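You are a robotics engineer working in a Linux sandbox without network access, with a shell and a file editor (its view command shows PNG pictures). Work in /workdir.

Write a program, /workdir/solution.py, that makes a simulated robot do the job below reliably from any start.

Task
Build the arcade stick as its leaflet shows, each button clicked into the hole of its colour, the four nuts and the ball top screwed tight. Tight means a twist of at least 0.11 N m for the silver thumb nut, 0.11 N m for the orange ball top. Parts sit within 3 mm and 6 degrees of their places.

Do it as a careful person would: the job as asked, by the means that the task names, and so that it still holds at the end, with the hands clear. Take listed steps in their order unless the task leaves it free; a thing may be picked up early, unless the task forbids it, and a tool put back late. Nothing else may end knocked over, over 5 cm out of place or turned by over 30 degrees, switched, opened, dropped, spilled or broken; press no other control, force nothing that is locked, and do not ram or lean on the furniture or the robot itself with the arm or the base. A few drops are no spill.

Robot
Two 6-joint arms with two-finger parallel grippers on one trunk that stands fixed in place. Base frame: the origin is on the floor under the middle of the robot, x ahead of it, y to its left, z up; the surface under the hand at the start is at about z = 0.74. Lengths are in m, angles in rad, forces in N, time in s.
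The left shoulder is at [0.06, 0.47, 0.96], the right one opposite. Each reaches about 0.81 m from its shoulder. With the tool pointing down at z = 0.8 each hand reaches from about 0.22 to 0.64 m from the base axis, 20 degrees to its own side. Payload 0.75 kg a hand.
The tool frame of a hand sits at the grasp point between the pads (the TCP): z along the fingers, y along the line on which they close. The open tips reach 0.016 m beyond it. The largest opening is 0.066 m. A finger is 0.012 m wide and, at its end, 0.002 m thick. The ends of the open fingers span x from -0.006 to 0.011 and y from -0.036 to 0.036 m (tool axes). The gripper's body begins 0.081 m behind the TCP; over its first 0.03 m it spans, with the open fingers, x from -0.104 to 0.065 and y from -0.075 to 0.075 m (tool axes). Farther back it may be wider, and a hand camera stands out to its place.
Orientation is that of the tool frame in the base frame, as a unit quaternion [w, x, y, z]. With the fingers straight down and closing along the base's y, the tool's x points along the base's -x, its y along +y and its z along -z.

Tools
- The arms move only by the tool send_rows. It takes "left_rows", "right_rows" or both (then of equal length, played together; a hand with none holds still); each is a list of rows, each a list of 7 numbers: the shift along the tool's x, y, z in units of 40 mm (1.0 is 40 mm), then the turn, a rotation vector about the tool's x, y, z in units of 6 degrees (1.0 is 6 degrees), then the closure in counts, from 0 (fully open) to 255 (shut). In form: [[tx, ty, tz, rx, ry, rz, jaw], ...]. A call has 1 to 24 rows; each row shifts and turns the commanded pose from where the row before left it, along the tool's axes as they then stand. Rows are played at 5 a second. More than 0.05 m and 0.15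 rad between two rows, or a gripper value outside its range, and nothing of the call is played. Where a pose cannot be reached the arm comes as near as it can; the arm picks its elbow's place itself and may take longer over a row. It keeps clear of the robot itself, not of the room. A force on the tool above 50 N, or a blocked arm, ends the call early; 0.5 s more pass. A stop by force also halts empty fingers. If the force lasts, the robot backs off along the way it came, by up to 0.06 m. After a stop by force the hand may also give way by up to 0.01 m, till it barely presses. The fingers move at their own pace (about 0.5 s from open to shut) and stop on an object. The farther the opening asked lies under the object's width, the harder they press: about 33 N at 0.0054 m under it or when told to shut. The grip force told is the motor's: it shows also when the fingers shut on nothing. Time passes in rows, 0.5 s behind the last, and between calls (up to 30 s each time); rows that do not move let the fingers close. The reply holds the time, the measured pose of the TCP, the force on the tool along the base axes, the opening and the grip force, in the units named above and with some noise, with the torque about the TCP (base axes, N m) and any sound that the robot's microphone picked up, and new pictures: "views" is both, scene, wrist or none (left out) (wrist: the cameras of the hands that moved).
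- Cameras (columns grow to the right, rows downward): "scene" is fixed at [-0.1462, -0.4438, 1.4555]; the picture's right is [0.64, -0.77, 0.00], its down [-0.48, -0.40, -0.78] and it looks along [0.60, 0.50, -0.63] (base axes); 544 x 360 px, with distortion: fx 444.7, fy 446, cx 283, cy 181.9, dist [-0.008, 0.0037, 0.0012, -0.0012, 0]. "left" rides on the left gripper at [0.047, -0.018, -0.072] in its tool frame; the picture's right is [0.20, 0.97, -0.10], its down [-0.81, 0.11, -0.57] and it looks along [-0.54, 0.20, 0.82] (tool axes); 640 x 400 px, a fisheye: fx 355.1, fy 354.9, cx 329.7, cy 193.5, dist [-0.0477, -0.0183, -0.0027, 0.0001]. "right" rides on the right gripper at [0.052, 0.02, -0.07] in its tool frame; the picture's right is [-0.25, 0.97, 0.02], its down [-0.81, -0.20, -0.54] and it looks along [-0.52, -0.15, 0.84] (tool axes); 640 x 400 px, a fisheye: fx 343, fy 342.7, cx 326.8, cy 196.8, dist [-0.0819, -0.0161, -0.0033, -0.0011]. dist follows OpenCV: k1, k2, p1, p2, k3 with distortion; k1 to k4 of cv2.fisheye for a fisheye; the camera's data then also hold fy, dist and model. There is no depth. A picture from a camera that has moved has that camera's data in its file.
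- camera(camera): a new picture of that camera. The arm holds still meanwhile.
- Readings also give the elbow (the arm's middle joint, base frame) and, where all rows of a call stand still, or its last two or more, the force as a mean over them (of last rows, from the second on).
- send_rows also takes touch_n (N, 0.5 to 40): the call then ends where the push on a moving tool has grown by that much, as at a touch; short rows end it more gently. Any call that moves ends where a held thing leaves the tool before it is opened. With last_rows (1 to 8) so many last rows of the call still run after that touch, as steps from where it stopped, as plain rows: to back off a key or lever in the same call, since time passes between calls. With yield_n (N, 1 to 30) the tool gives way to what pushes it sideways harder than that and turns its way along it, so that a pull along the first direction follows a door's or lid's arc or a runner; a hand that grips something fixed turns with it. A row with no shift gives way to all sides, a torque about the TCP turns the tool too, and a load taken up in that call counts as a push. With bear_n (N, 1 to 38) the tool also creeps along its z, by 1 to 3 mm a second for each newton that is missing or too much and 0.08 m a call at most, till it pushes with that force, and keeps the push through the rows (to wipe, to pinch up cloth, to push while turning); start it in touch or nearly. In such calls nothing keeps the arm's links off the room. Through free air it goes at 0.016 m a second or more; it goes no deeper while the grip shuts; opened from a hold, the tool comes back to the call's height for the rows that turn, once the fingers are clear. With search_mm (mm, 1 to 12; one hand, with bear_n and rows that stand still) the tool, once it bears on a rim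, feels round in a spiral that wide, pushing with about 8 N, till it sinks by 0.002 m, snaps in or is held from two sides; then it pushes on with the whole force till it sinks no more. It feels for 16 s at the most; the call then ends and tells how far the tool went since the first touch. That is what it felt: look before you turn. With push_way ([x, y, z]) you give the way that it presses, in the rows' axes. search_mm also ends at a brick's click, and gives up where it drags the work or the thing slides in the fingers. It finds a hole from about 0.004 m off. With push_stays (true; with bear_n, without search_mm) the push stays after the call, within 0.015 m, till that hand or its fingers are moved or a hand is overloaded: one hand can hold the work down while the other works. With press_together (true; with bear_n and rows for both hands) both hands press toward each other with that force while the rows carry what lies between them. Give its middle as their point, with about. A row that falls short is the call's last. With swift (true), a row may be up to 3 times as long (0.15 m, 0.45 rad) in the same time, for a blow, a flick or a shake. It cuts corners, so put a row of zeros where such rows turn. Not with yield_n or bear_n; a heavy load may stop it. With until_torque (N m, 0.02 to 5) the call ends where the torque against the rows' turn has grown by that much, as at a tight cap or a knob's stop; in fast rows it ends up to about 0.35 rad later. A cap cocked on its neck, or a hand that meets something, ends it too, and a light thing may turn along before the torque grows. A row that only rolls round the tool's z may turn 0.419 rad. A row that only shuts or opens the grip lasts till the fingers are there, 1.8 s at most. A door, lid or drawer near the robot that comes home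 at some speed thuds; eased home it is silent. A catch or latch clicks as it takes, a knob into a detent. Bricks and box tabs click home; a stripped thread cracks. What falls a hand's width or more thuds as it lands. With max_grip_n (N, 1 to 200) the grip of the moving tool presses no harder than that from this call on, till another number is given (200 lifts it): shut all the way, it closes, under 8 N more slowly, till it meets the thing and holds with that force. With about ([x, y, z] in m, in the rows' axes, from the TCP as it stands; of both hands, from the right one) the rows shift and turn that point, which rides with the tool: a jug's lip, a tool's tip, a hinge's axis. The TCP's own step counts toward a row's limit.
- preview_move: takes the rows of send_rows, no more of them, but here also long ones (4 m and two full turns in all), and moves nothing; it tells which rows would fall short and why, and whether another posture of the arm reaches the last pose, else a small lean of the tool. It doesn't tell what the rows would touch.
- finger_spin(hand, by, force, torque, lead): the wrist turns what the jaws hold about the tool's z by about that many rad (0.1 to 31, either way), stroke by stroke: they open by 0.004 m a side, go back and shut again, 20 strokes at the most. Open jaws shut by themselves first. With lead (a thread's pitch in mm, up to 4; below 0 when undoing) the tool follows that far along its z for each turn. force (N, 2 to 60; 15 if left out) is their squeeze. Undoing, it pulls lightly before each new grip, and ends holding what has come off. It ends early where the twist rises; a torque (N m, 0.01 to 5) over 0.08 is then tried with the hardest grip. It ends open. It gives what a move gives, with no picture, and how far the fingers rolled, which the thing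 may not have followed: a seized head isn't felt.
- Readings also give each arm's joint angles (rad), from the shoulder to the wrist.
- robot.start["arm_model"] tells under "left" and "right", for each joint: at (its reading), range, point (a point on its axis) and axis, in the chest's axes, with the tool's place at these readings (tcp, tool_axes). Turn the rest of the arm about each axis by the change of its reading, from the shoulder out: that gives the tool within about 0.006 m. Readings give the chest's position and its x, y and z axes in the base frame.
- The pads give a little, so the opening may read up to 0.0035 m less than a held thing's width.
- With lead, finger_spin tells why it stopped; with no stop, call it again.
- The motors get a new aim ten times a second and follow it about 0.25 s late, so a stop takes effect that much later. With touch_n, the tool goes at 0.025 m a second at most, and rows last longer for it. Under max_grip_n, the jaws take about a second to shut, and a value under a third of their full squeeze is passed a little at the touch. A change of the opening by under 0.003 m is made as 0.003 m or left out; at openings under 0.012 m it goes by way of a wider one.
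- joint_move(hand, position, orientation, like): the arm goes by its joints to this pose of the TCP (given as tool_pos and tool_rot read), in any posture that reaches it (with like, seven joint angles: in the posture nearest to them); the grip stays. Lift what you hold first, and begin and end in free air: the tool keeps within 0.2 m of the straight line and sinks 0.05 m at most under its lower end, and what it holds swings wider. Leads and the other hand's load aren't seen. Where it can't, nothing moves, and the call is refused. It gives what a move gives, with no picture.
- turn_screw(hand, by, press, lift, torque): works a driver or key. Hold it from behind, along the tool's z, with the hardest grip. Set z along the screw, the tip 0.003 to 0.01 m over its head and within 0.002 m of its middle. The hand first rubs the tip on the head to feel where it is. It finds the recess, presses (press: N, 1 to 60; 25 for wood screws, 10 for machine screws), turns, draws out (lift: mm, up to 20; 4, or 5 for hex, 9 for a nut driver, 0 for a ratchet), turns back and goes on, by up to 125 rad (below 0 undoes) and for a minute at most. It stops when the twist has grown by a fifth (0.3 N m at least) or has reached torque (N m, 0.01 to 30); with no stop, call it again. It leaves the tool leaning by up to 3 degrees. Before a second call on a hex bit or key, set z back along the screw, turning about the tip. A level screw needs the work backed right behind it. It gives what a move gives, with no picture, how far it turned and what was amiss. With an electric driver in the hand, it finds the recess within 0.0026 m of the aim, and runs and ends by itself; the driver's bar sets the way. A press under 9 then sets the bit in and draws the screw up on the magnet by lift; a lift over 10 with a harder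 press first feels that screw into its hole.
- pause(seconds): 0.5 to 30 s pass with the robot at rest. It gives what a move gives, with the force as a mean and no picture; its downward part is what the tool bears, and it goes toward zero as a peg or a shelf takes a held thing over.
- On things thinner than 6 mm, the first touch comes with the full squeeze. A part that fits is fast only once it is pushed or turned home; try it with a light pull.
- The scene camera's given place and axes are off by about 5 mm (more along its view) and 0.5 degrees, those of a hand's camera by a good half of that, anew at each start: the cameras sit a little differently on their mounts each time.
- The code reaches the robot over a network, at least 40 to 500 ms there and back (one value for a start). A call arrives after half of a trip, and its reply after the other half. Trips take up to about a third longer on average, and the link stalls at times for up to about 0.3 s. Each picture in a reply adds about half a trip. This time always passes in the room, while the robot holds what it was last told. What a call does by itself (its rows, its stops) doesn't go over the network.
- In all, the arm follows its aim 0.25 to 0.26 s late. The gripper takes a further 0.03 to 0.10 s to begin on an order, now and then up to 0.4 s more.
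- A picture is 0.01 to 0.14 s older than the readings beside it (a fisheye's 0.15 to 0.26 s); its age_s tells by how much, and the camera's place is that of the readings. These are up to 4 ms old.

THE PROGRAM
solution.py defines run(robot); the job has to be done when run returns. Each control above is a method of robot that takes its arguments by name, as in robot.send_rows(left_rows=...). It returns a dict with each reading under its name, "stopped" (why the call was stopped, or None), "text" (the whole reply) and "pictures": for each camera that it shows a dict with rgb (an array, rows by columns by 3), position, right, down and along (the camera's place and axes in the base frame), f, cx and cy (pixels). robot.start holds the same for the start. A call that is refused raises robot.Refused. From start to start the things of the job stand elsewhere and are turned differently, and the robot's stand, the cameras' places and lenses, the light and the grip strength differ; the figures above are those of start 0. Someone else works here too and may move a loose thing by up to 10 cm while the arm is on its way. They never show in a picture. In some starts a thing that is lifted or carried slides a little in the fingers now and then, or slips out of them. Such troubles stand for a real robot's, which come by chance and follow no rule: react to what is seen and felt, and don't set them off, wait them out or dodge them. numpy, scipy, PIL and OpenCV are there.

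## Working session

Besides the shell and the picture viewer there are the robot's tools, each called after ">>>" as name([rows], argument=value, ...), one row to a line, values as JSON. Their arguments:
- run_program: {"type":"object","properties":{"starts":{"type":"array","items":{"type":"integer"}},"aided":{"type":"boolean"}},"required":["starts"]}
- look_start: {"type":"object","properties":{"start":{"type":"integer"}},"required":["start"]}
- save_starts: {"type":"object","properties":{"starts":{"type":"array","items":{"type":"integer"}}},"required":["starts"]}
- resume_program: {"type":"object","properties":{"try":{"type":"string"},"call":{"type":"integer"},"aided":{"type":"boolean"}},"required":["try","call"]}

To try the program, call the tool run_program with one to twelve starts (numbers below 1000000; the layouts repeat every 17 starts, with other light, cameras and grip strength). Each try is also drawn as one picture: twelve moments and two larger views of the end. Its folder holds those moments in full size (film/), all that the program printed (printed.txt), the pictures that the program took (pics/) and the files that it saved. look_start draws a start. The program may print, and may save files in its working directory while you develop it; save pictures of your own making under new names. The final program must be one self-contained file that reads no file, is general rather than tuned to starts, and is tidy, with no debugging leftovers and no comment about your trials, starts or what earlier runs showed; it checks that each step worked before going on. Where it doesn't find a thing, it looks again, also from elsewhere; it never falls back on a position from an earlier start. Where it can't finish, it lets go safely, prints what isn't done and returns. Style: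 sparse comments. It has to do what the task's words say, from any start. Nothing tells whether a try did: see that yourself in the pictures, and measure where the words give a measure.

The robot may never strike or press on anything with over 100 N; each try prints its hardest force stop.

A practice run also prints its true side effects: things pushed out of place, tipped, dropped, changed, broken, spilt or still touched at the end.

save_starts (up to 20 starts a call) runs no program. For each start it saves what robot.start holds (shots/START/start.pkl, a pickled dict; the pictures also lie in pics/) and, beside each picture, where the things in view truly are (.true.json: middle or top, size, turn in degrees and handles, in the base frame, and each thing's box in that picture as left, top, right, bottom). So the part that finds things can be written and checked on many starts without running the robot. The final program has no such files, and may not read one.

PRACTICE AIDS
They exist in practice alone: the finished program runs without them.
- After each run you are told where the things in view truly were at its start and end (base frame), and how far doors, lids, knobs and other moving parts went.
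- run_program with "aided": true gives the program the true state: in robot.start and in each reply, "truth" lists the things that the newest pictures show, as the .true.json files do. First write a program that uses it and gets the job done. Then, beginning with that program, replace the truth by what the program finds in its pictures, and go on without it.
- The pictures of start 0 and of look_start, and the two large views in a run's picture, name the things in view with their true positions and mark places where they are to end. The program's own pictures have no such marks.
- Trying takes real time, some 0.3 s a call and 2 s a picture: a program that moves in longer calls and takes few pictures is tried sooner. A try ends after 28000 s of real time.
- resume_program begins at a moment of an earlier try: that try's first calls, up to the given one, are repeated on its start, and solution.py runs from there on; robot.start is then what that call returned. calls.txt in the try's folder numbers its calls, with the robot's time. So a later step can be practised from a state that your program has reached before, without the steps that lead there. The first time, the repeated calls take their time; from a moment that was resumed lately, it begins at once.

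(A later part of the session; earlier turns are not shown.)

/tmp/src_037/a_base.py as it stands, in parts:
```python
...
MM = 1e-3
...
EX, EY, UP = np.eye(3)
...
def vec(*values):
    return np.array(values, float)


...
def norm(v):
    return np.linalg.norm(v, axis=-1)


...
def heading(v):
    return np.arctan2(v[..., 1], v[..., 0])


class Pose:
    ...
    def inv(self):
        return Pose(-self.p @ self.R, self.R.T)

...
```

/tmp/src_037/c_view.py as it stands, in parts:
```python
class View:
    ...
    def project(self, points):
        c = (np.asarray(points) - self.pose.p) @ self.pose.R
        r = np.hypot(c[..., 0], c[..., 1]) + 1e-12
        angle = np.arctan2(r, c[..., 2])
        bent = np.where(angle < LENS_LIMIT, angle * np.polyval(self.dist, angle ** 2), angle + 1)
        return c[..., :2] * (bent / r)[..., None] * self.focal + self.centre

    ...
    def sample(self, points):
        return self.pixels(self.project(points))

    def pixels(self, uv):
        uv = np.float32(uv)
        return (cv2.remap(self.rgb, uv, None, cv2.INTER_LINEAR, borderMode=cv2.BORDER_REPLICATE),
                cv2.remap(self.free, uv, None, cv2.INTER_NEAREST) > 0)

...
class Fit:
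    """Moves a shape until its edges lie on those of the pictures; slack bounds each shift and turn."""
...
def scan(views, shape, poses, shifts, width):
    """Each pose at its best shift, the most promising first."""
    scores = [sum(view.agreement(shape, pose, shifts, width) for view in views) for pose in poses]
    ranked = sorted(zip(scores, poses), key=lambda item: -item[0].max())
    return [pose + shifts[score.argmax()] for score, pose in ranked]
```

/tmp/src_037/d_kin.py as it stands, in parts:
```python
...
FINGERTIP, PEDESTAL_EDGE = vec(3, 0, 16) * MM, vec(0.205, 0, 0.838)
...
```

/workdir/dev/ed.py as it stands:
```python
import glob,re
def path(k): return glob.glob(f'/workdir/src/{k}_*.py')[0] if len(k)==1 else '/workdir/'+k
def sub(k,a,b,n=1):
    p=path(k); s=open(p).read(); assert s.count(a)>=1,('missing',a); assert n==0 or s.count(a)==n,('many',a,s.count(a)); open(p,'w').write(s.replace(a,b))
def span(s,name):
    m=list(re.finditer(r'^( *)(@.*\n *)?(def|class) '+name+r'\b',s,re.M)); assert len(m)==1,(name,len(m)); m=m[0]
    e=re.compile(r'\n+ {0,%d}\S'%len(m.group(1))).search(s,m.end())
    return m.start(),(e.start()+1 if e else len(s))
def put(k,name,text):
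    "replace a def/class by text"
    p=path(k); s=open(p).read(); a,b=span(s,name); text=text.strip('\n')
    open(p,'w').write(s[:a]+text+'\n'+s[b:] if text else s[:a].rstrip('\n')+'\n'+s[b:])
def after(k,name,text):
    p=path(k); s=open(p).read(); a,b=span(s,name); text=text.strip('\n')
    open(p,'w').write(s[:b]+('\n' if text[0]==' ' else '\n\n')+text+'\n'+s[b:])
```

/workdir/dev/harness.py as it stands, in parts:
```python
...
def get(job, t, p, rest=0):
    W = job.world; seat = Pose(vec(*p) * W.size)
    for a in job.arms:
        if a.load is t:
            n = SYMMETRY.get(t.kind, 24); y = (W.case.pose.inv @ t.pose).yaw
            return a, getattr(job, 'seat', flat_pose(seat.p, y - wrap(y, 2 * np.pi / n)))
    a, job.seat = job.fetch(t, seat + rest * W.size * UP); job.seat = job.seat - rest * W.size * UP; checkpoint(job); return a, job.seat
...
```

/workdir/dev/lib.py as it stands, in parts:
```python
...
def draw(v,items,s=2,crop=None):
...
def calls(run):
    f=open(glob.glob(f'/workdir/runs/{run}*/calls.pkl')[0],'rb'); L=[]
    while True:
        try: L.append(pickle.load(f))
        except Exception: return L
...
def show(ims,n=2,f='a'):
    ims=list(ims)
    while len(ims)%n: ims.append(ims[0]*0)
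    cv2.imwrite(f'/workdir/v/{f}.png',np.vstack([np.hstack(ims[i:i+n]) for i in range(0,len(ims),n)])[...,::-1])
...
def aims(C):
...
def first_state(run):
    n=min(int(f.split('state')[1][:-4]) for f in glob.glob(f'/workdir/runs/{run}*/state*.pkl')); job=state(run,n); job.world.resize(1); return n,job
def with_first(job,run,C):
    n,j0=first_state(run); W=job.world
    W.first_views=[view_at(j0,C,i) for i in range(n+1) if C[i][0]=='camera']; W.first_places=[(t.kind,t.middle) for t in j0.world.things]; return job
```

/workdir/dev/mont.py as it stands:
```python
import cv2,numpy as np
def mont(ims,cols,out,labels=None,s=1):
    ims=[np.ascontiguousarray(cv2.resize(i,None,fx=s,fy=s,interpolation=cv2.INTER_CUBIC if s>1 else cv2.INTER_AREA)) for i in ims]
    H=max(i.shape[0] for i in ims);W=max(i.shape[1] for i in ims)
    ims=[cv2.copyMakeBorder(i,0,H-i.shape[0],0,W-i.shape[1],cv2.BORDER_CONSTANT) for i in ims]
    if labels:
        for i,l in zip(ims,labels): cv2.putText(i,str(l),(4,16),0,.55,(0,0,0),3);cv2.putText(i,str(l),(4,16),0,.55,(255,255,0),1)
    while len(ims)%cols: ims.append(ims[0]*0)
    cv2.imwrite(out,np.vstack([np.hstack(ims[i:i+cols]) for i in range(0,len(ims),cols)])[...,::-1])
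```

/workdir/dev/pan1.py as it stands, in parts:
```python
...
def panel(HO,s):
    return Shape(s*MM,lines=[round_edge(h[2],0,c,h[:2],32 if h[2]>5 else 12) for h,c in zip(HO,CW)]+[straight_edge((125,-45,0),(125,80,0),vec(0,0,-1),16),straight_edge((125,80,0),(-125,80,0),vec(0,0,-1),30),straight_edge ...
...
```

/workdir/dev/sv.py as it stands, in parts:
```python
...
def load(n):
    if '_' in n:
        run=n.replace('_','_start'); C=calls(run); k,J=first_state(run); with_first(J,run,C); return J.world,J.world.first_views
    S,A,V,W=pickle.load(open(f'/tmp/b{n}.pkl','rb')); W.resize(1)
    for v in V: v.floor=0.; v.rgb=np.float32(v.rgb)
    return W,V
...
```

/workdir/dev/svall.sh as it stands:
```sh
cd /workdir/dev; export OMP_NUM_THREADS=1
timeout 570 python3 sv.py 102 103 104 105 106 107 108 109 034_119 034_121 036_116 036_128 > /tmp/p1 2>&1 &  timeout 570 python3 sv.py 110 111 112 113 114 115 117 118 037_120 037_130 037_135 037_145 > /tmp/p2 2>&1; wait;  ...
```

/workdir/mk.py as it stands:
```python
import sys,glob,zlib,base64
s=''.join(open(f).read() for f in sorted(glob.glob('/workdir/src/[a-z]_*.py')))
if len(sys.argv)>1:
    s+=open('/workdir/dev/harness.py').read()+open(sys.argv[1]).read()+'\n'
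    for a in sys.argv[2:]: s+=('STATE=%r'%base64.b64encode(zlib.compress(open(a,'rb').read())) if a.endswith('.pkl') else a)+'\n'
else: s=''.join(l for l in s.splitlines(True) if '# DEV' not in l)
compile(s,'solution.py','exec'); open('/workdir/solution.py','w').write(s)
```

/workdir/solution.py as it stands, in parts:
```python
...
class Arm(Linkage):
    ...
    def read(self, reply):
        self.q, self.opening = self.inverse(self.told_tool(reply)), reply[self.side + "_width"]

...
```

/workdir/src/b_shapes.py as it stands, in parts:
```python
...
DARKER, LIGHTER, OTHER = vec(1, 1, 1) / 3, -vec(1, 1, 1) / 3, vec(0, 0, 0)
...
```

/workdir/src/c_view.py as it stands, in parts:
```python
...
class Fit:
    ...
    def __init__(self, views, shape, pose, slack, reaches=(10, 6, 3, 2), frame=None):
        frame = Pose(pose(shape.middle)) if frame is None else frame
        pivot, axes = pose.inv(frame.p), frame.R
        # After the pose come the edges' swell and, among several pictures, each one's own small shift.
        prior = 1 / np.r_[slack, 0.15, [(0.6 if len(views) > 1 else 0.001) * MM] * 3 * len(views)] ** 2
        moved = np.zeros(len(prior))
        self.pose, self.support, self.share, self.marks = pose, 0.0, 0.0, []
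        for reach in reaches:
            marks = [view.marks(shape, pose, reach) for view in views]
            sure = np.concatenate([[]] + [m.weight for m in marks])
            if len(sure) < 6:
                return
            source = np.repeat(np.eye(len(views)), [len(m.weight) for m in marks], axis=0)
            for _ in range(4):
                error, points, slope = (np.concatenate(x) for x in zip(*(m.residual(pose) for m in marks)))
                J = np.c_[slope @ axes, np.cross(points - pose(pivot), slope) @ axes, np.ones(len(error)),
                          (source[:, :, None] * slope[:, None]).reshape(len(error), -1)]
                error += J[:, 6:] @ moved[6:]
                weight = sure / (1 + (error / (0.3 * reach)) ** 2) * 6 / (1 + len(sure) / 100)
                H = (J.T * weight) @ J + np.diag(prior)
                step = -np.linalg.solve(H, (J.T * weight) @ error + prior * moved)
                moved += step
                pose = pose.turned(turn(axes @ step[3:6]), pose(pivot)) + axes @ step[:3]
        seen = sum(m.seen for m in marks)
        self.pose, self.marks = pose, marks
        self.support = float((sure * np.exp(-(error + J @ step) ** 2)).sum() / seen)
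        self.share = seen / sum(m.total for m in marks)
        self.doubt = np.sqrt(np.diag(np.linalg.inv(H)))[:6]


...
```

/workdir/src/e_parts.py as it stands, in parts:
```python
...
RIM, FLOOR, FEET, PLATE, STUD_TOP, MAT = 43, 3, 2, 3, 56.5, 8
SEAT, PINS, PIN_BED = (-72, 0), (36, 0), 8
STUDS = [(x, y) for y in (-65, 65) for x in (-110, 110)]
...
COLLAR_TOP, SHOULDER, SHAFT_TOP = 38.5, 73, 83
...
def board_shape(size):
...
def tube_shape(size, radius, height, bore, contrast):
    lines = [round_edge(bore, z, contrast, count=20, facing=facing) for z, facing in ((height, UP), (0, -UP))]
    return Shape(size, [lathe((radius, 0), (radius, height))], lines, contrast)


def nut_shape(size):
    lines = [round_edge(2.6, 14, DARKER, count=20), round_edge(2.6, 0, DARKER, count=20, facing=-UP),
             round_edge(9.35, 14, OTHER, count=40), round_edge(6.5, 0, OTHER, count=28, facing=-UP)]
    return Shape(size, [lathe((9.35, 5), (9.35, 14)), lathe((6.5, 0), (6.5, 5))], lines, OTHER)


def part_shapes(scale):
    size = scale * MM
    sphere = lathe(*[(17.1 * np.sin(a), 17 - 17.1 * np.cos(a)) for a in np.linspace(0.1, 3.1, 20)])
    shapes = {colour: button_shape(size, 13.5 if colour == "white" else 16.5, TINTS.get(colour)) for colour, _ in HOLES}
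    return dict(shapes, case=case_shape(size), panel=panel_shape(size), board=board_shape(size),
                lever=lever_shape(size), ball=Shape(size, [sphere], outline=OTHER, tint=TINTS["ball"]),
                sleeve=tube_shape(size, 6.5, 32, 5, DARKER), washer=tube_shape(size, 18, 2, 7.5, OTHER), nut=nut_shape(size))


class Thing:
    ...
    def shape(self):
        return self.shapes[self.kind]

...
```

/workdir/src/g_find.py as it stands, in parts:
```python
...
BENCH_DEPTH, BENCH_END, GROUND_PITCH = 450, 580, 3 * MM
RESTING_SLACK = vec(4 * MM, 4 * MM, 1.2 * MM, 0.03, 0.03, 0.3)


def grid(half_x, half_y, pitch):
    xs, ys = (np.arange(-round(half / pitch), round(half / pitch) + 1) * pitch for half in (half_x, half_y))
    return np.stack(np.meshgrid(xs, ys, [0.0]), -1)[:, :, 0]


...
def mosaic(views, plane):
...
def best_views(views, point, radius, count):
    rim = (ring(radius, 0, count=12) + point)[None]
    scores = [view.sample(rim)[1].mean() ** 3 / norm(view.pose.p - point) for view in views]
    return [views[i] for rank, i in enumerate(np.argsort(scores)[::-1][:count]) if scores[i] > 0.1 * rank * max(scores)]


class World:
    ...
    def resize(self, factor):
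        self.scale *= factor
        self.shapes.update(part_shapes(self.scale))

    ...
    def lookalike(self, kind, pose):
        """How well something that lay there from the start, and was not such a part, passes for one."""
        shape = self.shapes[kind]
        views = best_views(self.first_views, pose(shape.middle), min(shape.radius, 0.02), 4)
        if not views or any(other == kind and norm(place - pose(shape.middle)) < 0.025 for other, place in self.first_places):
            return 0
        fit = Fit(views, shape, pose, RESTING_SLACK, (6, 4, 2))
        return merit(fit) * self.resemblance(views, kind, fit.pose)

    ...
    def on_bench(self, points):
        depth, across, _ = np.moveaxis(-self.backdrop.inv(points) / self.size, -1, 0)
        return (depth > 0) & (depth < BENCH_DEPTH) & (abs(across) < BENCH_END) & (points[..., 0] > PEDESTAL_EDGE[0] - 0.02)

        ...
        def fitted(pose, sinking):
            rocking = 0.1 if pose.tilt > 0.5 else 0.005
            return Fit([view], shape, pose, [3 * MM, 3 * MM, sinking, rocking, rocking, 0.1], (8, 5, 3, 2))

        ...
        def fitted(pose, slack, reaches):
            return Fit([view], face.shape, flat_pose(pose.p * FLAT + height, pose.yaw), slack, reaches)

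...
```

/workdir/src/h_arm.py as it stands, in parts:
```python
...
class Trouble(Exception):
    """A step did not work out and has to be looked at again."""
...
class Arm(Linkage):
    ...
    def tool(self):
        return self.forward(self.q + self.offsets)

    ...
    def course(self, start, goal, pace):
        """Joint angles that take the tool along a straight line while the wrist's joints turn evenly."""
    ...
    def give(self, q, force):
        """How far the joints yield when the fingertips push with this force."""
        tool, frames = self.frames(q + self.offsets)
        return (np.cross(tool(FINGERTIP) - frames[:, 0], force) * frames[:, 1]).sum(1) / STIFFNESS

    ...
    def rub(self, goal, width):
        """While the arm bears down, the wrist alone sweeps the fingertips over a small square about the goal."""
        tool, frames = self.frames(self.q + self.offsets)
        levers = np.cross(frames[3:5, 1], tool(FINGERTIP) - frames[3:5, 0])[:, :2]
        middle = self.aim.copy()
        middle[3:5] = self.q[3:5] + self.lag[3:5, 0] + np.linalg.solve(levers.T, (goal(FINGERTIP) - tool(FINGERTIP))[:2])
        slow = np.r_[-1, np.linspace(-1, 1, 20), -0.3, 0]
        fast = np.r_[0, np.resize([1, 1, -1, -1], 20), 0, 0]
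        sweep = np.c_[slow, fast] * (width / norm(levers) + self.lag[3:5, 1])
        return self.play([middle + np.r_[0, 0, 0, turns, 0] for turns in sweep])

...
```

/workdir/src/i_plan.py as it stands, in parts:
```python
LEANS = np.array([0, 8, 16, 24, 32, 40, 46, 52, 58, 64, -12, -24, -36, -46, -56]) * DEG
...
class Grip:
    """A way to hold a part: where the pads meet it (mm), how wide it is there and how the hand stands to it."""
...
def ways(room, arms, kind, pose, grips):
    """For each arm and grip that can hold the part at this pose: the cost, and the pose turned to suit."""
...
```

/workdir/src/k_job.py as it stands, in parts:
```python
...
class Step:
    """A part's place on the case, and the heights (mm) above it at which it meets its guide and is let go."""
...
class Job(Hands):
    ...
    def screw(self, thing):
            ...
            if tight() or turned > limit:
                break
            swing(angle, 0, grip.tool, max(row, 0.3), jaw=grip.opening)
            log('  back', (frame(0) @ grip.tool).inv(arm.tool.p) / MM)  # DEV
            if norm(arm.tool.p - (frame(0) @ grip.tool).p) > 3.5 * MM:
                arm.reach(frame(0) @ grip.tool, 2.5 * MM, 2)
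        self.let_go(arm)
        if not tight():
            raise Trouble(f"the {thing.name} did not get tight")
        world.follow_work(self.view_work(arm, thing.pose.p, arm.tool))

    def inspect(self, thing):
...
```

```bash
cd /workdir && python3 mk.py && cat > dev/unused.py <<'E'
import ast,re,collections
s=open('/workdir/solution.py').read(); T=ast.parse(s)
loads=collections.Counter(); defs=set()
for n in ast.walk(T):
    if isinstance(n,ast.Name): (loads.update([n.id]) if isinstance(n.ctx,ast.Load) else defs.add(n.id))
    elif isinstance(n,ast.Attribute): (loads.update([n.attr]) if isinstance(n.ctx,ast.Load) else defs.add(n.attr))
    elif isinstance(n,(ast.FunctionDef,ast.ClassDef)): defs.add(n.name)
print('unused:',sorted(d for d in defs if not loads[d] and not d.startswith('_')))
for f in ast.walk(T):
    if isinstance(f,ast.FunctionDef):
        used={n.id for n in ast.walk(f) if isinstance(n,ast.Name) and isinstance(n.ctx,ast.Load)}
        st={n.id for n in ast.walk(f) if isinstance(n,ast.Name) and isinstance(n.ctx,ast.Store)}|{a.arg for a in f.args.args}
        u=[x for x in st-used if x not in('_',)]
        if u: print(f.name,u)
L=s.split('\n'); print(len(L),'lines; long:',collections.Counter(min(len(l)//5*5,135) for l in L if len(l)>120))
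E
python3 dev/unused.py; cat src/b_shapes.py src/d_kin.py src/f_calib.py; sed -n 1,75p src/c_view.py; head -5 runs/040_start127/calls.txt
```

```text
unused: ['at_height', 'doubt', 'toward']
rest ['self']
check_hold ['self']
let_go ['self']
1958 lines; long: Counter({120: 13, 125: 6, 130: 1})


LENS_LIMIT = 1.08
GAMMA = 2.2
DARKER, LIGHTER, OTHER = vec(1, 1, 1) / 3, -vec(1, 1, 1) / 3, vec(0, 0, 0)


def ring(radius, z, centre=(0, 0), count=48):
    a = np.arange(count) * 2 * np.pi / count
    return np.c_[centre[0] + radius * np.cos(a), centre[1] + radius * np.sin(a), np.full(count, z)]


def lathe(*profile, centre=(0, 0)):
    return np.vstack([ring(radius, z, centre) for radius, z in profile])


def box(xs, ys, zs):
    return np.array(list(itertools.product(xs, ys, zs)), float)


def edge_rows(points, tangent, contrast, facing):
    """One row per edge point: place, direction, the colour change to its right, and the face that shows it."""
    return np.stack(np.broadcast_arrays(points, tangent, contrast, facing), 1)


def round_edge(radius, z, contrast, centre=(0, 0), count=32, facing=UP):
    points = ring(radius, z, centre, count)
    return edge_rows(points, np.cross(facing, points - vec(*centre, z)), contrast, facing)


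def straight_edge(a, b, contrast, count, facing=0 * UP):
    a, b = vec(*a), vec(*b)
    share = (np.arange(count) + 1) / (count + 1)
    return edge_rows(a + share[:, None] * (b - a), b - a, contrast, facing)


def sides(xs, ys, z):
    corners = np.array([(xs[0], ys[0], z), (xs[1], ys[0], z), (xs[1], ys[1], z), (xs[0], ys[1], z)], float)
    return zip(corners, np.roll(corners, -1, 0))


def square_edges(xs, ys, z, contrast, pitch):
    return np.vstack([straight_edge(a, b, contrast, int(norm(b - a) / pitch)) for a, b in sides(xs, ys, z)])


def wall_edges(xs, ys, zs, pitch, outward=1):
    """The lower and upper edges of a box's upright faces, which are darker than what lies flat."""
    rows = []
    for a, b in sides(xs, ys, zs[0]):
        a, b = (a, b)[::outward]
        facing, rise, count = unit(np.cross(b - a, UP)), UP * (zs[1] - zs[0]), int(norm(b - a) / pitch)
        rows += [straight_edge(a, b, DARKER, count, facing), straight_edge(b + rise, a + rise, DARKER, count, facing)]
    return np.vstack(rows)


class Shape:
    """The edges by which a thing is seen: its lines and the outline of its convex solids."""

    def __init__(self, size, solids=(), lines=(), outline=None, count=60, tint=None, well=None, blinds=()):
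        self.solids = [s * size for s in solids]
        self.blinds = [np.array([b.min(0) + 0.1, b.max(0) - 0.1]) * size for b in blinds]
        self.lines = np.vstack([np.zeros((0, 4, 3)), *lines]) * vec(size, 1, 1, 1)[:, None]
        self.outline, self.count, self.tint = outline, count, tint
        points = np.vstack(self.solids or [self.lines[:, 0]])
        self.radius, self.height = norm(points[:, :2]).max(), points[:, 2].max()
        self.middle, self.span = UP * self.height / 2, max(self.radius, self.height / 2) + 8 * MM
        self.well = None if well is None else vec(*well) * size

    def edges(self, eye):
        points, facing = self.lines[:, 0], self.lines[:, 3]
        sight = unit(eye - points)
        shown = (sight * facing).sum(1) >= 0.2 * norm(facing)
        if self.well is not None:
            at_rim = points + sight * (self.well[2] - points[:, 2:]) / np.maximum(sight[:, 2:], 0.01)
            shown &= (abs(at_rim) < self.well - 2 * MM)[:, :2].all(1) | (abs(points) > self.well - 0.1 * MM).any(1)
        for corners in self.blinds:
            passage = (corners[:, None] - points) / (sight + 1e-9)
            shown &= np.maximum(passage.min(0).max(1), 0) > passage.max(0).min(1)
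        rows = self.lines[shown]
        if self.outline is not None:
            rows = np.vstack([rows, self.silhouette(eye)])
        return rows[:, 0], rows[:, 1], rows[:, 2]

    def silhouette(self, eye):
        axes = turn_onto(UP, unit(eye - self.solids[0].mean(0)))
        hulls = []
        for solid in self.solids:
            c = (solid - eye) @ axes
            flat = c[:, :2] / np.maximum(-c[:, 2:], 1e-3)
            order = cv2.convexHull(flat.astype(np.float32), returnPoints=False).ravel()
            order = np.r_[order, order[0]]
            hulls.append((solid[order], flat[order]))
        spacing = max(norm(np.diff(corner, axis=0)).sum() for corner, _ in hulls) / self.count
        points, tangents = [], []
        for corner, flat in hulls:
            side = np.diff(corner, axis=0)
            arc = np.r_[0, np.cumsum(norm(np.cross(side, unit(corner[1:] - eye))) + 1e-9)]
            at = np.arange(spacing / 2, arc[-1], spacing)
            k = np.searchsorted(arc, at) - 1
            p = corner[k] + side[k] * ((at - arc[k]) / np.diff(arc)[k])[:, None]
            c = (p - eye) @ axes
            xy = c[:, :2] / np.maximum(-c[:, 2:], 1e-3)
            shown = np.ones(len(p), bool)
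            for _, other in hulls:
                if other is not flat:
                    d, rel = np.diff(other, axis=0), xy[:, None] - other[:-1]
                    shown &= (d[:, 0] * rel[..., 1] - d[:, 1] * rel[..., 0] < 0).any(1)
            points.append(p[shown])
            tangents.append(side[k][shown])
        return edge_rows(np.vstack(points), np.vstack(tangents), self.outline, 0 * UP)

    def strength(self, profile, contrast):
        change = profile[:, 4:] - profile[:, :-4]
        if self.tint is not None:
            like = (profile / (profile.sum(-1, keepdims=True) + 30)) @ self.tint
            drop = ndimage.uniform_filter1d(like[:, :-4] - like[:, 4:], 5, axis=1)
            return np.sqrt(norm(change) * 300 * np.maximum(drop, 0))
        signed = (change * contrast[:, None]).sum(-1)
        return np.where(contrast.any(1)[:, None], signed, norm(change) / 1.7)


UPPER_ARM, FOREARM, HAND, LONGEST, STRAIGHTEST = vec(0.06, 0, 0.3), 0.3, 0.2, 0.598, 0.52
JOINT_AXES = (UP, EY, EY, UP, EY, UP)
JOINT_LOW = vec(-2.85, -1.45, 0.48, -1.95, 0.2, -2.89)
JOINT_HIGH = vec(2.85, 1.21, 2.65, 1.95, 2.04, 2.89)
JOINT_SPARE = vec(0.15, 0.01, 0.15, 0.15, 0.12, 0.12)
FINGERTIP, PEDESTAL_EDGE = vec(3, 0, 16) * MM, vec(0.205, 0, 0.838)


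def finger_solids(opening):
    """Convex pieces of both fingers in the tool frame."""
    tip = np.vstack([box((-2, 7.9), (0, 2), (16,)), box((-18.6, 17), (4.5, 22.3), (-30,))])
    root = np.vstack([box((-17, 16.5), (3.5, 22), (-24,)), box((-20, 19), (4, 27), (-33,)),
                      box((-26, 26), (4, 29), (-45, -52)), box((-26, 22), (4, 20), (-75,))])
    return [(solid * MM + EY * opening / 2) * vec(1, side, 1) for solid in (tip, root) for side in (1, -1)]


def finger_outline(opening):
    y = opening / 2 / MM
    sides = (((-18.6, y + 4.55, -30), (-2, y, 16), 20), ((-1.5, y, 16.1), (7.4, y, 16.1), 8),
             ((7.9, y + 1.95, 16), (14.7, y + 17.2, -18.5), 20))
    return Shape(MM, lines=[straight_edge(a * vec(1, side, 1), b * vec(1, side, 1), -side * DARKER, count)
                            for a, b, count in sides for side in (1, -1)])


class Linkage:
    """One arm's geometry, its joints' zero errors and the place of its camera."""

    def __init__(self, start, side):
        self.side = side
        self.signs = vec(-1, 1, 1, -1, 1, -1) if side == "left" else np.ones(6)
        self.shoulder = vec(*start["arm_model"][side]["point"][1]) + start["chest position"]
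        self.offsets, self.gain = np.zeros(6), np.ones(3)
        self.told_mount = self.told_tool(start).inv @ self.told_camera(start["pictures"][side])
        self.mount = self.told_mount

    def told_tool(self, reading):
        joints = np.delete(reading[self.side + "_joint angles"], 2) * self.signs
        return Pose(reading[self.side + "_tool_pos"], self.forward(joints).R)

    @staticmethod
    def told_camera(picture):
        return Pose(picture["position"], turn(turn_of(np.c_[picture["right"], picture["down"], picture["along"]])))

    def frames(self, q):
        pose, frames = Pose(self.shoulder), []
        for axis, angle, link in zip(JOINT_AXES, q, (0 * UP, UPPER_ARM, FOREARM * UP, 0 * UP, 0 * UP, HAND * UP)):
            frames.append((pose.p, pose.R @ axis))
            R = pose.R @ turn(axis * angle)
            pose = Pose(pose.p + R @ link, R)
        return pose, np.array(frames)

    def forward(self, q):
        return self.frames(q)[0]

    def inverse(self, pose):
        wrist = pose.p - HAND * pose.axis - self.shoulder
        upper, kink = norm(UPPER_ARM), np.arctan2(UPPER_ARM[0], UPPER_ARM[2])
        bend = np.arccos(np.clip((norm(wrist) ** 2 - upper ** 2 - FOREARM ** 2) / (2 * upper * FOREARM), -1, 1))
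        lean = (np.arctan2(norm(wrist[..., :2]), wrist[..., 2])
                - np.arctan2(FOREARM * np.sin(bend), upper + FOREARM * np.cos(bend)))
        W = Rotation.from_euler("ZY", np.stack([heading(wrist), lean + bend], -1)).inv().as_matrix() @ pose.R
        return np.stack([heading(wrist), lean - kink, bend + kink, heading(W[..., 2]),
                         np.arccos(np.clip(W[..., 2, 2], -1, 1)), np.arctan2(W[..., 2, 1], -W[..., 2, 0])], -1)

    def margins(self, pose):
        q = self.inverse(pose) - self.offsets
        return np.minimum(q - JOINT_LOW, JOINT_HIGH - q)

    def stretch(self, pose):
        return norm(pose.p - HAND * pose.axis - self.shoulder)

    def drawn_in(self, pose):
        """The pose, shifted toward the shoulder if it is beyond the arm's length."""
        wrist = pose.p - HAND * pose.axis - self.shoulder
        return pose - unit(wrist * FLAT) * max(norm(wrist[:2]) - np.sqrt(LONGEST ** 2 - wrist[2] ** 2), 0)

    def view(self, picture, opening):
        view = View(picture, self, self.inverse(self.told_camera(picture) @ self.told_mount.inv))
        view.opening = opening
        self.settle(view)
        return view

    def settle(self, view):
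        view.tool = self.forward(view.joints + self.offsets + view.play)
        view.pose = view.tool @ self.mount

    def find_mount(self, views):
        """The fingers stay put in the picture while the room changes, which shows where the camera sits."""
        steady = copy.copy(views[0])
        steady.rgb = np.percentile([view.rgb for view in views], 75, axis=0).astype(np.float32)
        steady.pose, steady.free = self.told_mount, np.ones_like(steady.free)
        fit = Fit([steady], finger_outline(steady.opening), Pose(), [3 * MM] * 3 + [0.3 * DEG] * 3,
                  (30, 25, 10, 4, 2))
        if fit.support > 0.6:
            self.mount = fit.pose.inv @ self.told_mount


ZERO_SPREAD = vec(1.5, 1.5, 1.5, 2, 2, 4) * DEG
MOUNT_SPREAD = np.r_[[0.4 * MM] * 3, [0.25 * DEG] * 3]
PLAY_SPREAD = 0.03 * DEG


def adjust(sightings, rounds=(30, 15, 8, 4, 2, 1, 1, 0.7, 0.7)):
    """Fits the arms' zero errors, the things' poses and their common size to all (thing, marks) at once."""
    arms = list(dict.fromkeys(marks.view.arm for _, marks in sightings))
    views = list(dict.fromkeys(marks.view for _, marks in sightings))
    things = list(dict.fromkeys(thing for thing, _ in sightings))
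    spreads = ([(arm, np.r_[ZERO_SPREAD, MOUNT_SPREAD]) for arm in arms] + [(v, [PLAY_SPREAD] * 6) for v in views]
               + [(thing, [0.1, 0.1, 0.05, 0.3, 0.3]) for thing in things] + [("size", [0.05])])
    ends = np.cumsum([len(spread) for _, spread in spreads])
    index = {key: np.arange(end - len(spread), end) for (key, spread), end in zip(spreads, ends)}
    prior = 1 / np.concatenate([spread for _, spread in spreads]) ** 2
    state = np.zeros(len(prior))
    for arm in arms:
        state[index[arm][:6]] = arm.offsets
    for view in views:
        state[index[view]] = view.play
    for tolerance in rounds:
        H, gradient = np.diag(prior), prior * state
        for thing, marks in sightings:
            view = marks.view
            error, points, slope = marks.residual(thing.pose)
            error += state[index[thing][4]]
            frames = view.arm.frames(view.joints + view.arm.offsets)[1]
            joints = -np.column_stack([np.cross(points - at, slope) @ axis for at, axis in frames])
            J = np.c_[joints, -slope @ view.tool.R, -np.cross(points - view.tool(FINGERTIP), slope) @ view.tool.R,
                      joints, slope, np.cross(points - thing.pose.p, slope)[:, 2], np.ones(len(error)),
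                      (slope * (points - thing.pose.p)).sum(1)]
            columns = np.r_[index[view.arm], index[view], index[thing], index["size"]]
            weight = marks.weight / (tolerance ** 2 + error ** 2) * 2 / (1 + len(error) / 100)
            weight /= 1 + (np.median(abs(error)) / tolerance) ** 2
            H[np.ix_(columns, columns)] += (J.T * weight) @ J
            gradient[columns] += (J.T * weight) @ error
        step = -np.linalg.solve(H, gradient)
        state += step
        for arm in arms:
            change = step[index[arm]]
            arm.offsets = arm.offsets + change[:6]
            arm.mount = arm.mount.turned(turn(change[9:]), FINGERTIP) + change[6:9]
        for view in views:
            view.play = state[index[view]]
            view.arm.settle(view)
        for thing in things:
            thing.pose = thing.pose.turned(turn(UP * step[index[thing][3]])) + step[index[thing][:3]]
        for _, marks in sightings:
            marks.local = marks.local * np.exp(step[-1])
    return np.exp(state[-1])


class View:
    """A hand camera's picture with the best estimate of where it was taken."""

    def __init__(self, picture, arm, joints):
        self.rgb = cv2.GaussianBlur(np.float32(picture["rgb"] * arm.gain) ** GAMMA, (0, 0), 0.7) ** (1 / GAMMA)
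        self.focal = vec(picture["f"], picture["fy"])
        self.centre = vec(picture["cx"], picture["cy"])
        self.dist = np.r_[np.asarray(picture["dist"])[3::-1], 1.0]
        self.arm, self.joints, self.play = arm, joints, np.zeros(6)
        self.pose = self.tool = self.opening = None
        self.free, self.floor = np.ones(self.rgb.shape[:2], np.uint8), 0.0

    def project(self, points):
        c = (np.asarray(points) - self.pose.p) @ self.pose.R
        r = np.hypot(c[..., 0], c[..., 1]) + 1e-12
        angle = np.arctan2(r, c[..., 2])
        bent = np.where(angle < LENS_LIMIT, angle * np.polyval(self.dist, angle ** 2), angle + 1)
        return c[..., :2] * (bent / r)[..., None] * self.focal + self.centre

    def ray(self, pixels):
        d = (np.asarray(pixels) - self.centre) / self.focal
        table = np.linspace(0, 1.25, 250)
        angle = np.interp(norm(d), table * np.polyval(self.dist, table ** 2), table)[..., None]
        return np.concatenate([unit(d) * np.sin(angle), np.cos(angle)], -1) @ self.pose.R.T

    def at_height(self, pixels, z):
        d = self.ray(pixels)
        return self.pose.p + d * ((z - self.pose.p[2]) / np.minimum(d[..., 2:], -1e-3))

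    def cover(self, solids, grow=0):
        """Which pixels these convex solids cover."""
        mask = np.zeros(self.rgb.shape[:2], np.uint8)
        for solid in solids:
            c = (solid - self.pose.p) @ turn_onto(UP, unit(solid.mean(0) - self.pose.p))
            flat = (c[:, :2] / np.maximum(c[:, 2:], 1e-3)).astype(np.float32)
            corner = solid[cv2.convexHull(flat, returnPoints=False).ravel()]
            share = np.linspace(0, 1, 12 if len(corner) < 12 else 2)[:, None]
            rim = corner[:, None] + share * (np.roll(corner, -1, 0) - corner)[:, None]
            cv2.fillPoly(mask, [(self.project(rim.reshape(-1, 3)) * 8).astype(np.int32)], 1, shift=3)
        return cv2.dilate(mask, np.ones((2 * grow + 1,) * 2)) > 0

    def without(self, solids, grow=1, below=0.0):
        view = copy.copy(self)
        view.free, view.floor = self.free * ~self.cover(solids, grow), max(self.floor, below)
        return view

    def mask_fingers(self):
        rows, columns = np.indices(self.rgb.shape[:2])
        radius = np.hypot(columns - self.centre[0], rows - self.centre[1])
        fingers = self.cover([self.tool(solid) for solid in finger_solids(self.opening)], 1)
        self.free = ((radius < 0.47 * self.rgb.shape[1]) & ~fingers).astype(np.uint8)

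    def sample(self, points):
        return self.pixels(self.project(points))

    def pixels(self, uv):
        uv = np.float32(uv)
        return (cv2.remap(self.rgb, uv, None, cv2.INTER_LINEAR, borderMode=cv2.BORDER_REPLICATE),
                cv2.remap(self.free, uv, None, cv2.INTER_NEAREST) > 0)

    def edges(self, shape, pose):
        edges = shape.edges(pose.inv(self.pose.p))
        heights = pose(edges[0])[:, 2]
        return [part[heights >= min(self.floor, heights.max())] for part in edges]

    def agreement(self, shape, pose, shifts, width):
        """How many of the shape's edge points show an edge, for each shift of its pose."""
        eye, middle = self.pose.p, pose(shape.middle)
        local, tangent, contrast = (part[::2] for part in self.edges(shape, pose))
        across = unit(np.cross(pose(local) - eye, tangent @ pose.R.T)) * width
        slide = (self.project(middle + shifts) - self.project(middle))[:, None]
        (inner, free), (outer, also) = (self.pixels(self.project(pose(local) + way * across) + slide) for way in (-1, 1))
        change = outer - inner
1 2.1 s joint_move
2 3.6 s joint_move
3 4.9 s send_rows
4 5.5 s camera
5 7.7 s send_rows
```

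```bash
cd /workdir && cat > /tmp/e.py <<'E'
import sys; sys.path.insert(0,'/workdir/dev')
from ed import *
put('c','ray',''); put('c','at_height',''); put('a','toward','')
sub('c','''        self.doubt = np.sqrt(np.diag(np.linalg.inv(H)))[:6]
''','')
sub('k','''            raise Trouble(f"the {thing.name} did not get tight")
''','''            raise Trouble(f"the {thing.name} did not get tight")
        print(f"The {thing.name} is tight at {np.mean(twists[-2:]):.2f} N m.")
''')
E
python3 /tmp/e.py; grep -n '.\{121,\}' src/*.py | grep -v DEV
```

```text
src/c_view.py:64:        (inner, free), (outer, also) = (self.pixels(self.project(pose(local) + way * across) + slide) for way in (-1, 1))
src/e_parts.py:88:                sleeve=tube_shape(size, 6.5, 32, 5, DARKER), washer=tube_shape(size, 18, 2, 7.5, OTHER), nut=nut_shape(size))
src/g_find.py:203:        """Poses in which to put a thing down within the reach of both these arms, each with a cost for being cramped."""
src/g_find.py:318:                        for height in ((33,) if kind == "lever" else (1, 12))], axis=0) * np.where(self.on_bench(plane), 1, 0.2)
src/g_find.py:332:        if not views or any(other == kind and norm(place - pose(shape.middle)) < 0.025 for other, place in self.first_places):
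src/g_find.py:349:        return (depth > 0) & (depth < BENCH_DEPTH) & (abs(across) < BENCH_END) & (points[..., 0] > PEDESTAL_EDGE[0] - 0.02)
src/g_find.py:371:                fit = (Fit(views, shape, pose, RESTING_SLACK * (1, 1, 3, 6, 6, 1), (10, 6, 4, 2)) if cocked and pose.tilt
src/g_find.py:379:        """Takes a loose thing's exact place from a close picture; another height or posture has to fit clearly better."""
src/g_find.py:387:        fit = fitted(scan([view], shape, [thing.pose], grid(8 * MM, 8 * MM, pitch).reshape(-1, 3), 0.8 * pitch)[0], 0.5 * MM)
src/g_find.py:441:        if (fit.pose.p - thing.pose.p)[2] > 3 * MM or fit.pose.tilt * thing.shape.radius > 3.5 * MM or fit.support < 0.33:
src/h_arm.py:123:        middle[3:5] = self.q[3:5] + self.lag[3:5, 0] + np.linalg.solve(levers.T, (goal(FINGERTIP) - tool(FINGERTIP))[:2])
src/h_arm.py:137:        aims += [aims[-1] + self.give(course[-1], -UP * force) for force in np.linspace(0, push, int(push / 4 + 1.9))[1:]]
src/h_arm.py:144:        """Comes down on the goal until it is met or something is in the way; from one side the friction repeats itself."""
src/i_plan.py:23:    return [Grip(size, (a + b) / 2, norm(a - b) - 28.5, heading(a - b) + np.pi / 2, lean, (3, 10), cost=norm(a + b) / 30)
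src/i_plan.py:31:        return ([Grip(size, (0, 0, 8 + 2.5 * abs(np.sin(lean))), 30, yaw, lean, (3, 13.5)) for yaw in (0, np.pi) for lean in LEANS]
src/i_plan.py:37:                + [Grip(size, (0, 0, 62), 9, yaw * DEG, lean, (2, 8), 10, 2) for yaw in range(0, 90, 15) for lean in LEANS])
src/i_plan.py:98:            spans = [np.linspace(low, high, 2 + int((high - low) / 0.02)) for low, high in zip(corners.min(0), corners.max(0))]
src/i_plan.py:156:    stops, tolls = [ways(room, arms, kind, spot, grips) for spot, _ in spots], vec(*[detour + cost for _, cost in spots])
src/j_hands.py:5:    "left": ((.28, .4, .99, 0, -10, 0), (.44, .38, .98, 0, 0, 0), (.53, .22, .97, -10, 10, 0), (.43, .1, .96, -10, 0, 0),
src/k_job.py:27:    return [[Step("board", PINS, PIN_BED, 10, 0)], [Step("lever", SEAT, FLOOR, 10, 0)], [Step("panel", (0, 0), RIM, 13.5, 0)],
```

```bash
cd /workdir/dev; export OMP_NUM_THREADS=1; cat > t2.py <<'E'
from lib import *
ims=[];lf=[]
for d in sorted(glob.glob('/workdir/runs/03[7-9]*')+glob.glob('/workdir/runs/040*')):
    run=d.split('/')[-1]; C=calls(run); k,J=first_state(run); with_first(J,run,C); W=J.world
    ims.append(np.uint8(mosaic(W.first_views,W.panel.pose((grid(125,80,1.25)+UP*3)*W.size)).clip(0,255))[::-1])
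    if run>='040':
        g=grid(190,135,.8); R=W.backdrop; best=None
        P=R(np.stack([(g[...,1]+135)*np.sin(.42)+10,-g[...,0],(g[...,1]+135)*np.cos(.42)],-1)*MM)
        v=max(W.first_views,key=lambda v:v.sample(P)[1].mean()**3/norm(v.pose.p-P.mean((0,1)))); lf.append(np.uint8(v.sample(P)[0].clip(0,255))[::-1])
show(ims,6,'a'); show(lf,3,'b')
a,b=cv2.imread('../v/a.png'),cv2.imread('../v/b.png'); cv2.imwrite('../v/a.png',np.vstack([cv2.resize(a,(b.shape[1],a.shape[0])),b]))
E
python3 t2.py
```

```text
(no output)
```

View /workdir/v/a.png

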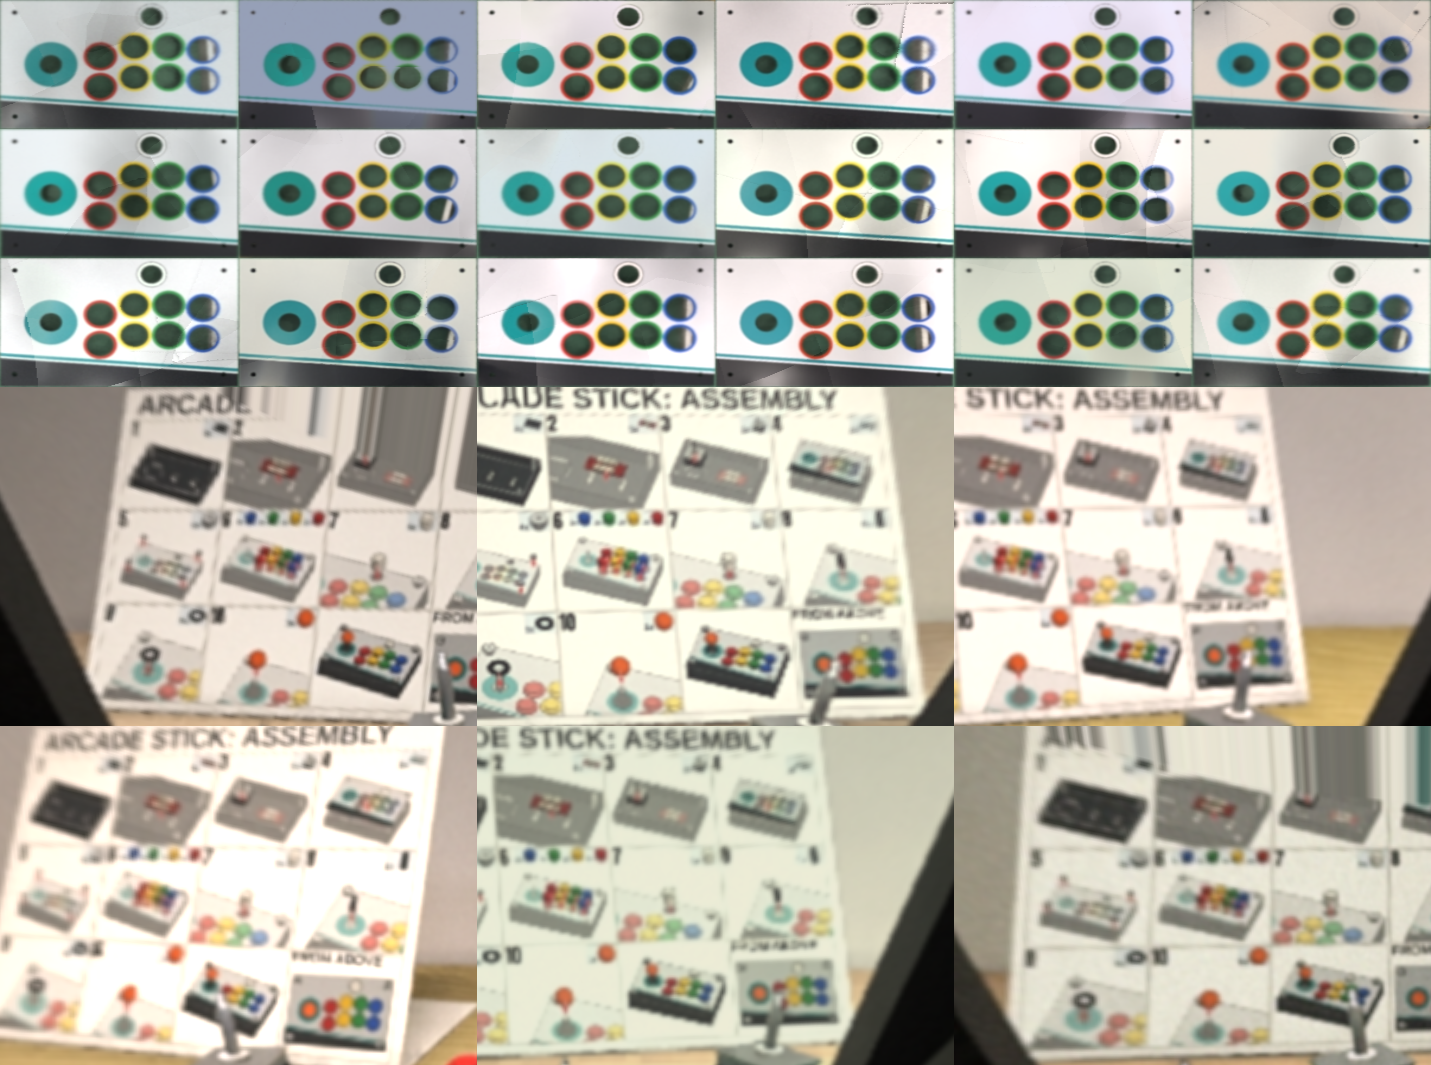

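```bash
cd /workdir && cat > /tmp/e.py <<'E'
import sys; sys.path.insert(0,'/workdir/dev')
from ed import *
sub('c','''        (inner, free), (outer, also) = (self.pixels(self.project(pose(local) + way * across) + slide) for way in (-1, 1))
''','''        inner, free = self.pixels(self.project(pose(local) - across) + slide)
        outer, also = self.pixels(self.project(pose(local) + across) + slide)
''')
sub('e','''washer=tube_shape(size, 18, 2, 7.5, OTHER), nut=nut_shape(size))''','''washer=tube_shape(size, 18, 2, 7.5, OTHER))''')
sub('e','''board=board_shape(size),
''','''board=board_shape(size), nut=nut_shape(size),
''')
sub('g','Poses in which to put a thing down within the reach of both these arms, each with a cost for being cramped.','Poses in which to put a thing down within reach of these arms, each with a cost for being cramped.')
sub('g','''(1, 12))], axis=0) * np.where(self.on_bench(plane), 1, 0.2)''','''(1, 12))], axis=0)
        score = score * np.where(self.on_bench(plane), 1, 0.2)''')
sub('g','''        shape = self.shapes[kind]
        views = best_views(self.first_views, pose(shape.middle), min(shape.radius, 0.02), 4)
        if not views or any(other == kind and norm(place - pose(shape.middle)) < 0.025 for other, place in self.first_places):''','''        shape, middle = self.shapes[kind], pose(self.shapes[kind].middle)
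        views = best_views(self.first_views, middle, min(shape.radius, 0.02), 4)
        if not views or any(other == kind and norm(place - middle) < 0.025 for other, place in self.first_places):''')
sub('g','''        return (depth > 0) & (depth < BENCH_DEPTH) & (abs(across) < BENCH_END) & (points[..., 0] > PEDESTAL_EDGE[0] - 0.02)''','''        ahead = points[..., 0] > PEDESTAL_EDGE[0] - 0.02
        return ahead & (depth > 0) & (depth < BENCH_DEPTH) & (abs(across) < BENCH_END)''')
sub('g','''                fit = (Fit(views, shape, pose, RESTING_SLACK * (1, 1, 3, 6, 6, 1), (10, 6, 4, 2)) if cocked and pose.tilt
                       else Fit(views, shape, pose, RESTING_SLACK, (6, 4, 2)))''','''                fit = (Fit(views, shape, pose, COCKED_SLACK, (10, 6, 4, 2)) if cocked and pose.tilt
                       else Fit(views, shape, pose, RESTING_SLACK, (6, 4, 2)))''')
sub('g','''0.03, 0.03, 0.3)
''','''0.03, 0.03, 0.3)
COCKED_SLACK = RESTING_SLACK * (1, 1, 3, 6, 6, 1)
''')
sub('g',"Takes a loose thing's exact place from a close picture; another height or posture has to fit clearly better.","Takes a loose thing's place from a close picture; another height or posture has to fit clearly better.")
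sub('g','''        fit = fitted(scan([view], shape, [thing.pose], grid(8 * MM, 8 * MM, pitch).reshape(-1, 3), 0.8 * pitch)[0], 0.5 * MM)''','''        shifts = grid(8 * MM, 8 * MM, pitch).reshape(-1, 3)
        fit = fitted(scan([view], shape, [thing.pose], shifts, 0.8 * pitch)[0], 0.5 * MM)''')
sub('g','''        if (fit.pose.p - thing.pose.p)[2] > 3 * MM or fit.pose.tilt * thing.shape.radius > 3.5 * MM or fit.support < 0.33:''','''        raised, tipped = (fit.pose.p - thing.pose.p)[2], fit.pose.tilt * thing.shape.radius
        if raised > 3 * MM or tipped > 3.5 * MM or fit.support < 0.33:''')
sub('h','''        middle = self.aim.copy()
        middle[3:5] = self.q[3:5] + self.lag[3:5, 0] + np.linalg.solve(levers.T, (goal(FINGERTIP) - tool(FINGERTIP))[:2])''','''        middle, off = self.aim.copy(), goal(FINGERTIP) - tool(FINGERTIP)
        middle[3:5] = self.q[3:5] + self.lag[3:5, 0] + np.linalg.solve(levers.T, off[:2])''')
sub('h','''        aims += [aims[-1] + self.give(course[-1], -UP * force) for force in np.linspace(0, push, int(push / 4 + 1.9))[1:]]''','''        forces = np.linspace(0, push, int(push / 4 + 1.9))[1:]
        aims += [aims[-1] + self.give(course[-1], -UP * force) for force in forces]''')
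sub('h',"Comes down on the goal until it is met or something is in the way; from one side the friction repeats itself.","Comes down on the goal until it is met or blocked; always from above, so that the friction repeats.")
sub('i','''    return [Grip(size, (a + b) / 2, norm(a - b) - 28.5, heading(a - b) + np.pi / 2, lean, (3, 10), cost=norm(a + b) / 30)
            for a, b in itertools.permutations(holes, 2) for lean in LEANS if norm(a - b) < 78 and norm(a + b) < 50]''','''    pairs = [((a + b) / 2, a - b) for a, b in itertools.permutations(holes, 2)]
    return [Grip(size, middle, norm(span) - 28.5, heading(span) + np.pi / 2, lean, (3, 10), cost=norm(middle) / 15)
            for middle, span in pairs for lean in LEANS if norm(span) < 78 and norm(middle) < 25]''')
sub('i','''30, yaw, lean, (3, 13.5)) for yaw in (0, np.pi) for lean in LEANS]''','''30, yaw, lean, (3, 13.5))
                 for yaw in (0, np.pi) for lean in LEANS]''')
sub('i','''(2, 8), 10, 2) for yaw in range(0, 90, 15) for lean in LEANS])''','''(2, 8), 10, 2)
                   for yaw in range(0, 90, 15) for lean in LEANS])''')
sub('i','''            spans = [np.linspace(low, high, 2 + int((high - low) / 0.02)) for low, high in zip(corners.min(0), corners.max(0))]''','''            spans = [np.linspace(along.min(), along.max(), 2 + int(np.ptp(along) / 0.02)) for along in corners.T]''')
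sub('i','''    stops, tolls = [ways(room, arms, kind, spot, grips) for spot, _ in spots], vec(*[detour + cost for _, cost in spots])''','''    stops = [ways(room, arms, kind, spot, grips) for spot, _ in spots]
    tolls = np.array([detour + cost for _, cost in spots])''')
sub('j','''(.53, .22, .97, -10, 10, 0), (.43, .1, .96, -10, 0, 0),
             (.27, .12, .98, 0, -10, 0), (.45, .2, .95, 70, 0, 0), (.33, .3, .88, -20, 25, 0),
             (.35, .33, .96, -85, 5, 0), (.52, .2, .93, -80, 10, 15), (.5, .48, .94, -90, 0, 0)),''','''(.53, .22, .97, -10, 10, 0),
             (.43, .1, .96, -10, 0, 0), (.27, .12, .98, 0, -10, 0), (.45, .2, .95, 70, 0, 0),
             (.33, .3, .88, -20, 25, 0), (.35, .33, .96, -85, 5, 0), (.52, .2, .93, -80, 10, 15),
             (.5, .48, .94, -90, 0, 0)),''')
sub('k','''[Step("lever", SEAT, FLOOR, 10, 0)], [Step("panel", (0, 0), RIM, 13.5, 0)],
            [Step("nut", stud, top, 10.5, 4.5) for stud in STUDS[::-1]], buttons[:8], buttons[8:],
            [Step("sleeve", SEAT, FLOOR + COLLAR_TOP, 34.5, 20)], [Step("washer", SEAT, top, 27.5, 8)],
            [Step("ball", SEAT, FLOOR + SHOULDER, 10, 5)]]''','''[Step("lever", SEAT, FLOOR, 10, 0)],
            [Step("panel", (0, 0), RIM, 13.5, 0)], [Step("nut", stud, top, 10.5, 4.5) for stud in STUDS[::-1]],
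            buttons[:8], buttons[8:], [Step("sleeve", SEAT, FLOOR + COLLAR_TOP, 34.5, 20)],
            [Step("washer", SEAT, top, 27.5, 8)], [Step("ball", SEAT, FLOOR + SHOULDER, 10, 5)]]''')
E
python3 /tmp/e.py; grep -n '.\{121,\}' src/*.py | grep -v DEV; python3 mk.py; python3 dev/unused.py; python3 - <<'E'
import json,glob
f=sorted(glob.glob('/workdir/shots/0/**/*scene*.true.json',recursive=True))[0]; T=json.load(open(f))
T=T if isinstance(T,list) else T.get('things',T)
for t in T:
    if any(k in str(t.get('name')) for k in('board','lever')): print(t)
E
cd dev; export OMP_NUM_THREADS=1; python3 - <<'E'
from lib import *
H=pickle.load(open('/tmp/H.pkl','rb')); ims=[]
for K in('board','lever'):
    L=[h for h in H if h[2]==K and h[7] and h[0][:3]=='040'][::2][:5]
    for run,k,kind,v,p0,p1,sc,fi in L:
        v.rgb=np.float32(v.rgb); ims.append(cv2.resize(draw(v,[],2,(p1(UP*.01),130)),(280,280),interpolation=3))
show(ims,5)
E
```

```text
unused: []
rest ['self']
check_hold ['self']
let_go ['self']
1957 lines; long: Counter()
{'name': 'encoder board', 'centre': [0.571, -0.243, 0.762], 'size': [0.079, 0.036, 0.012], 'yaw': 83.0, 'tilt': 0, 'foot_top_z': [0.756, 0.767], 'box': [407, 221, 442, 249]}
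{'name': 'lever unit', 'centre': [0.647, -0.029, 0.789], 'size': [0.052, 0.052, 0.082], 'yaw': -78.0, 'tilt': 0, 'foot_top_z': [0.748, 0.83], 'box': [350, 157, 376, 190]}
```

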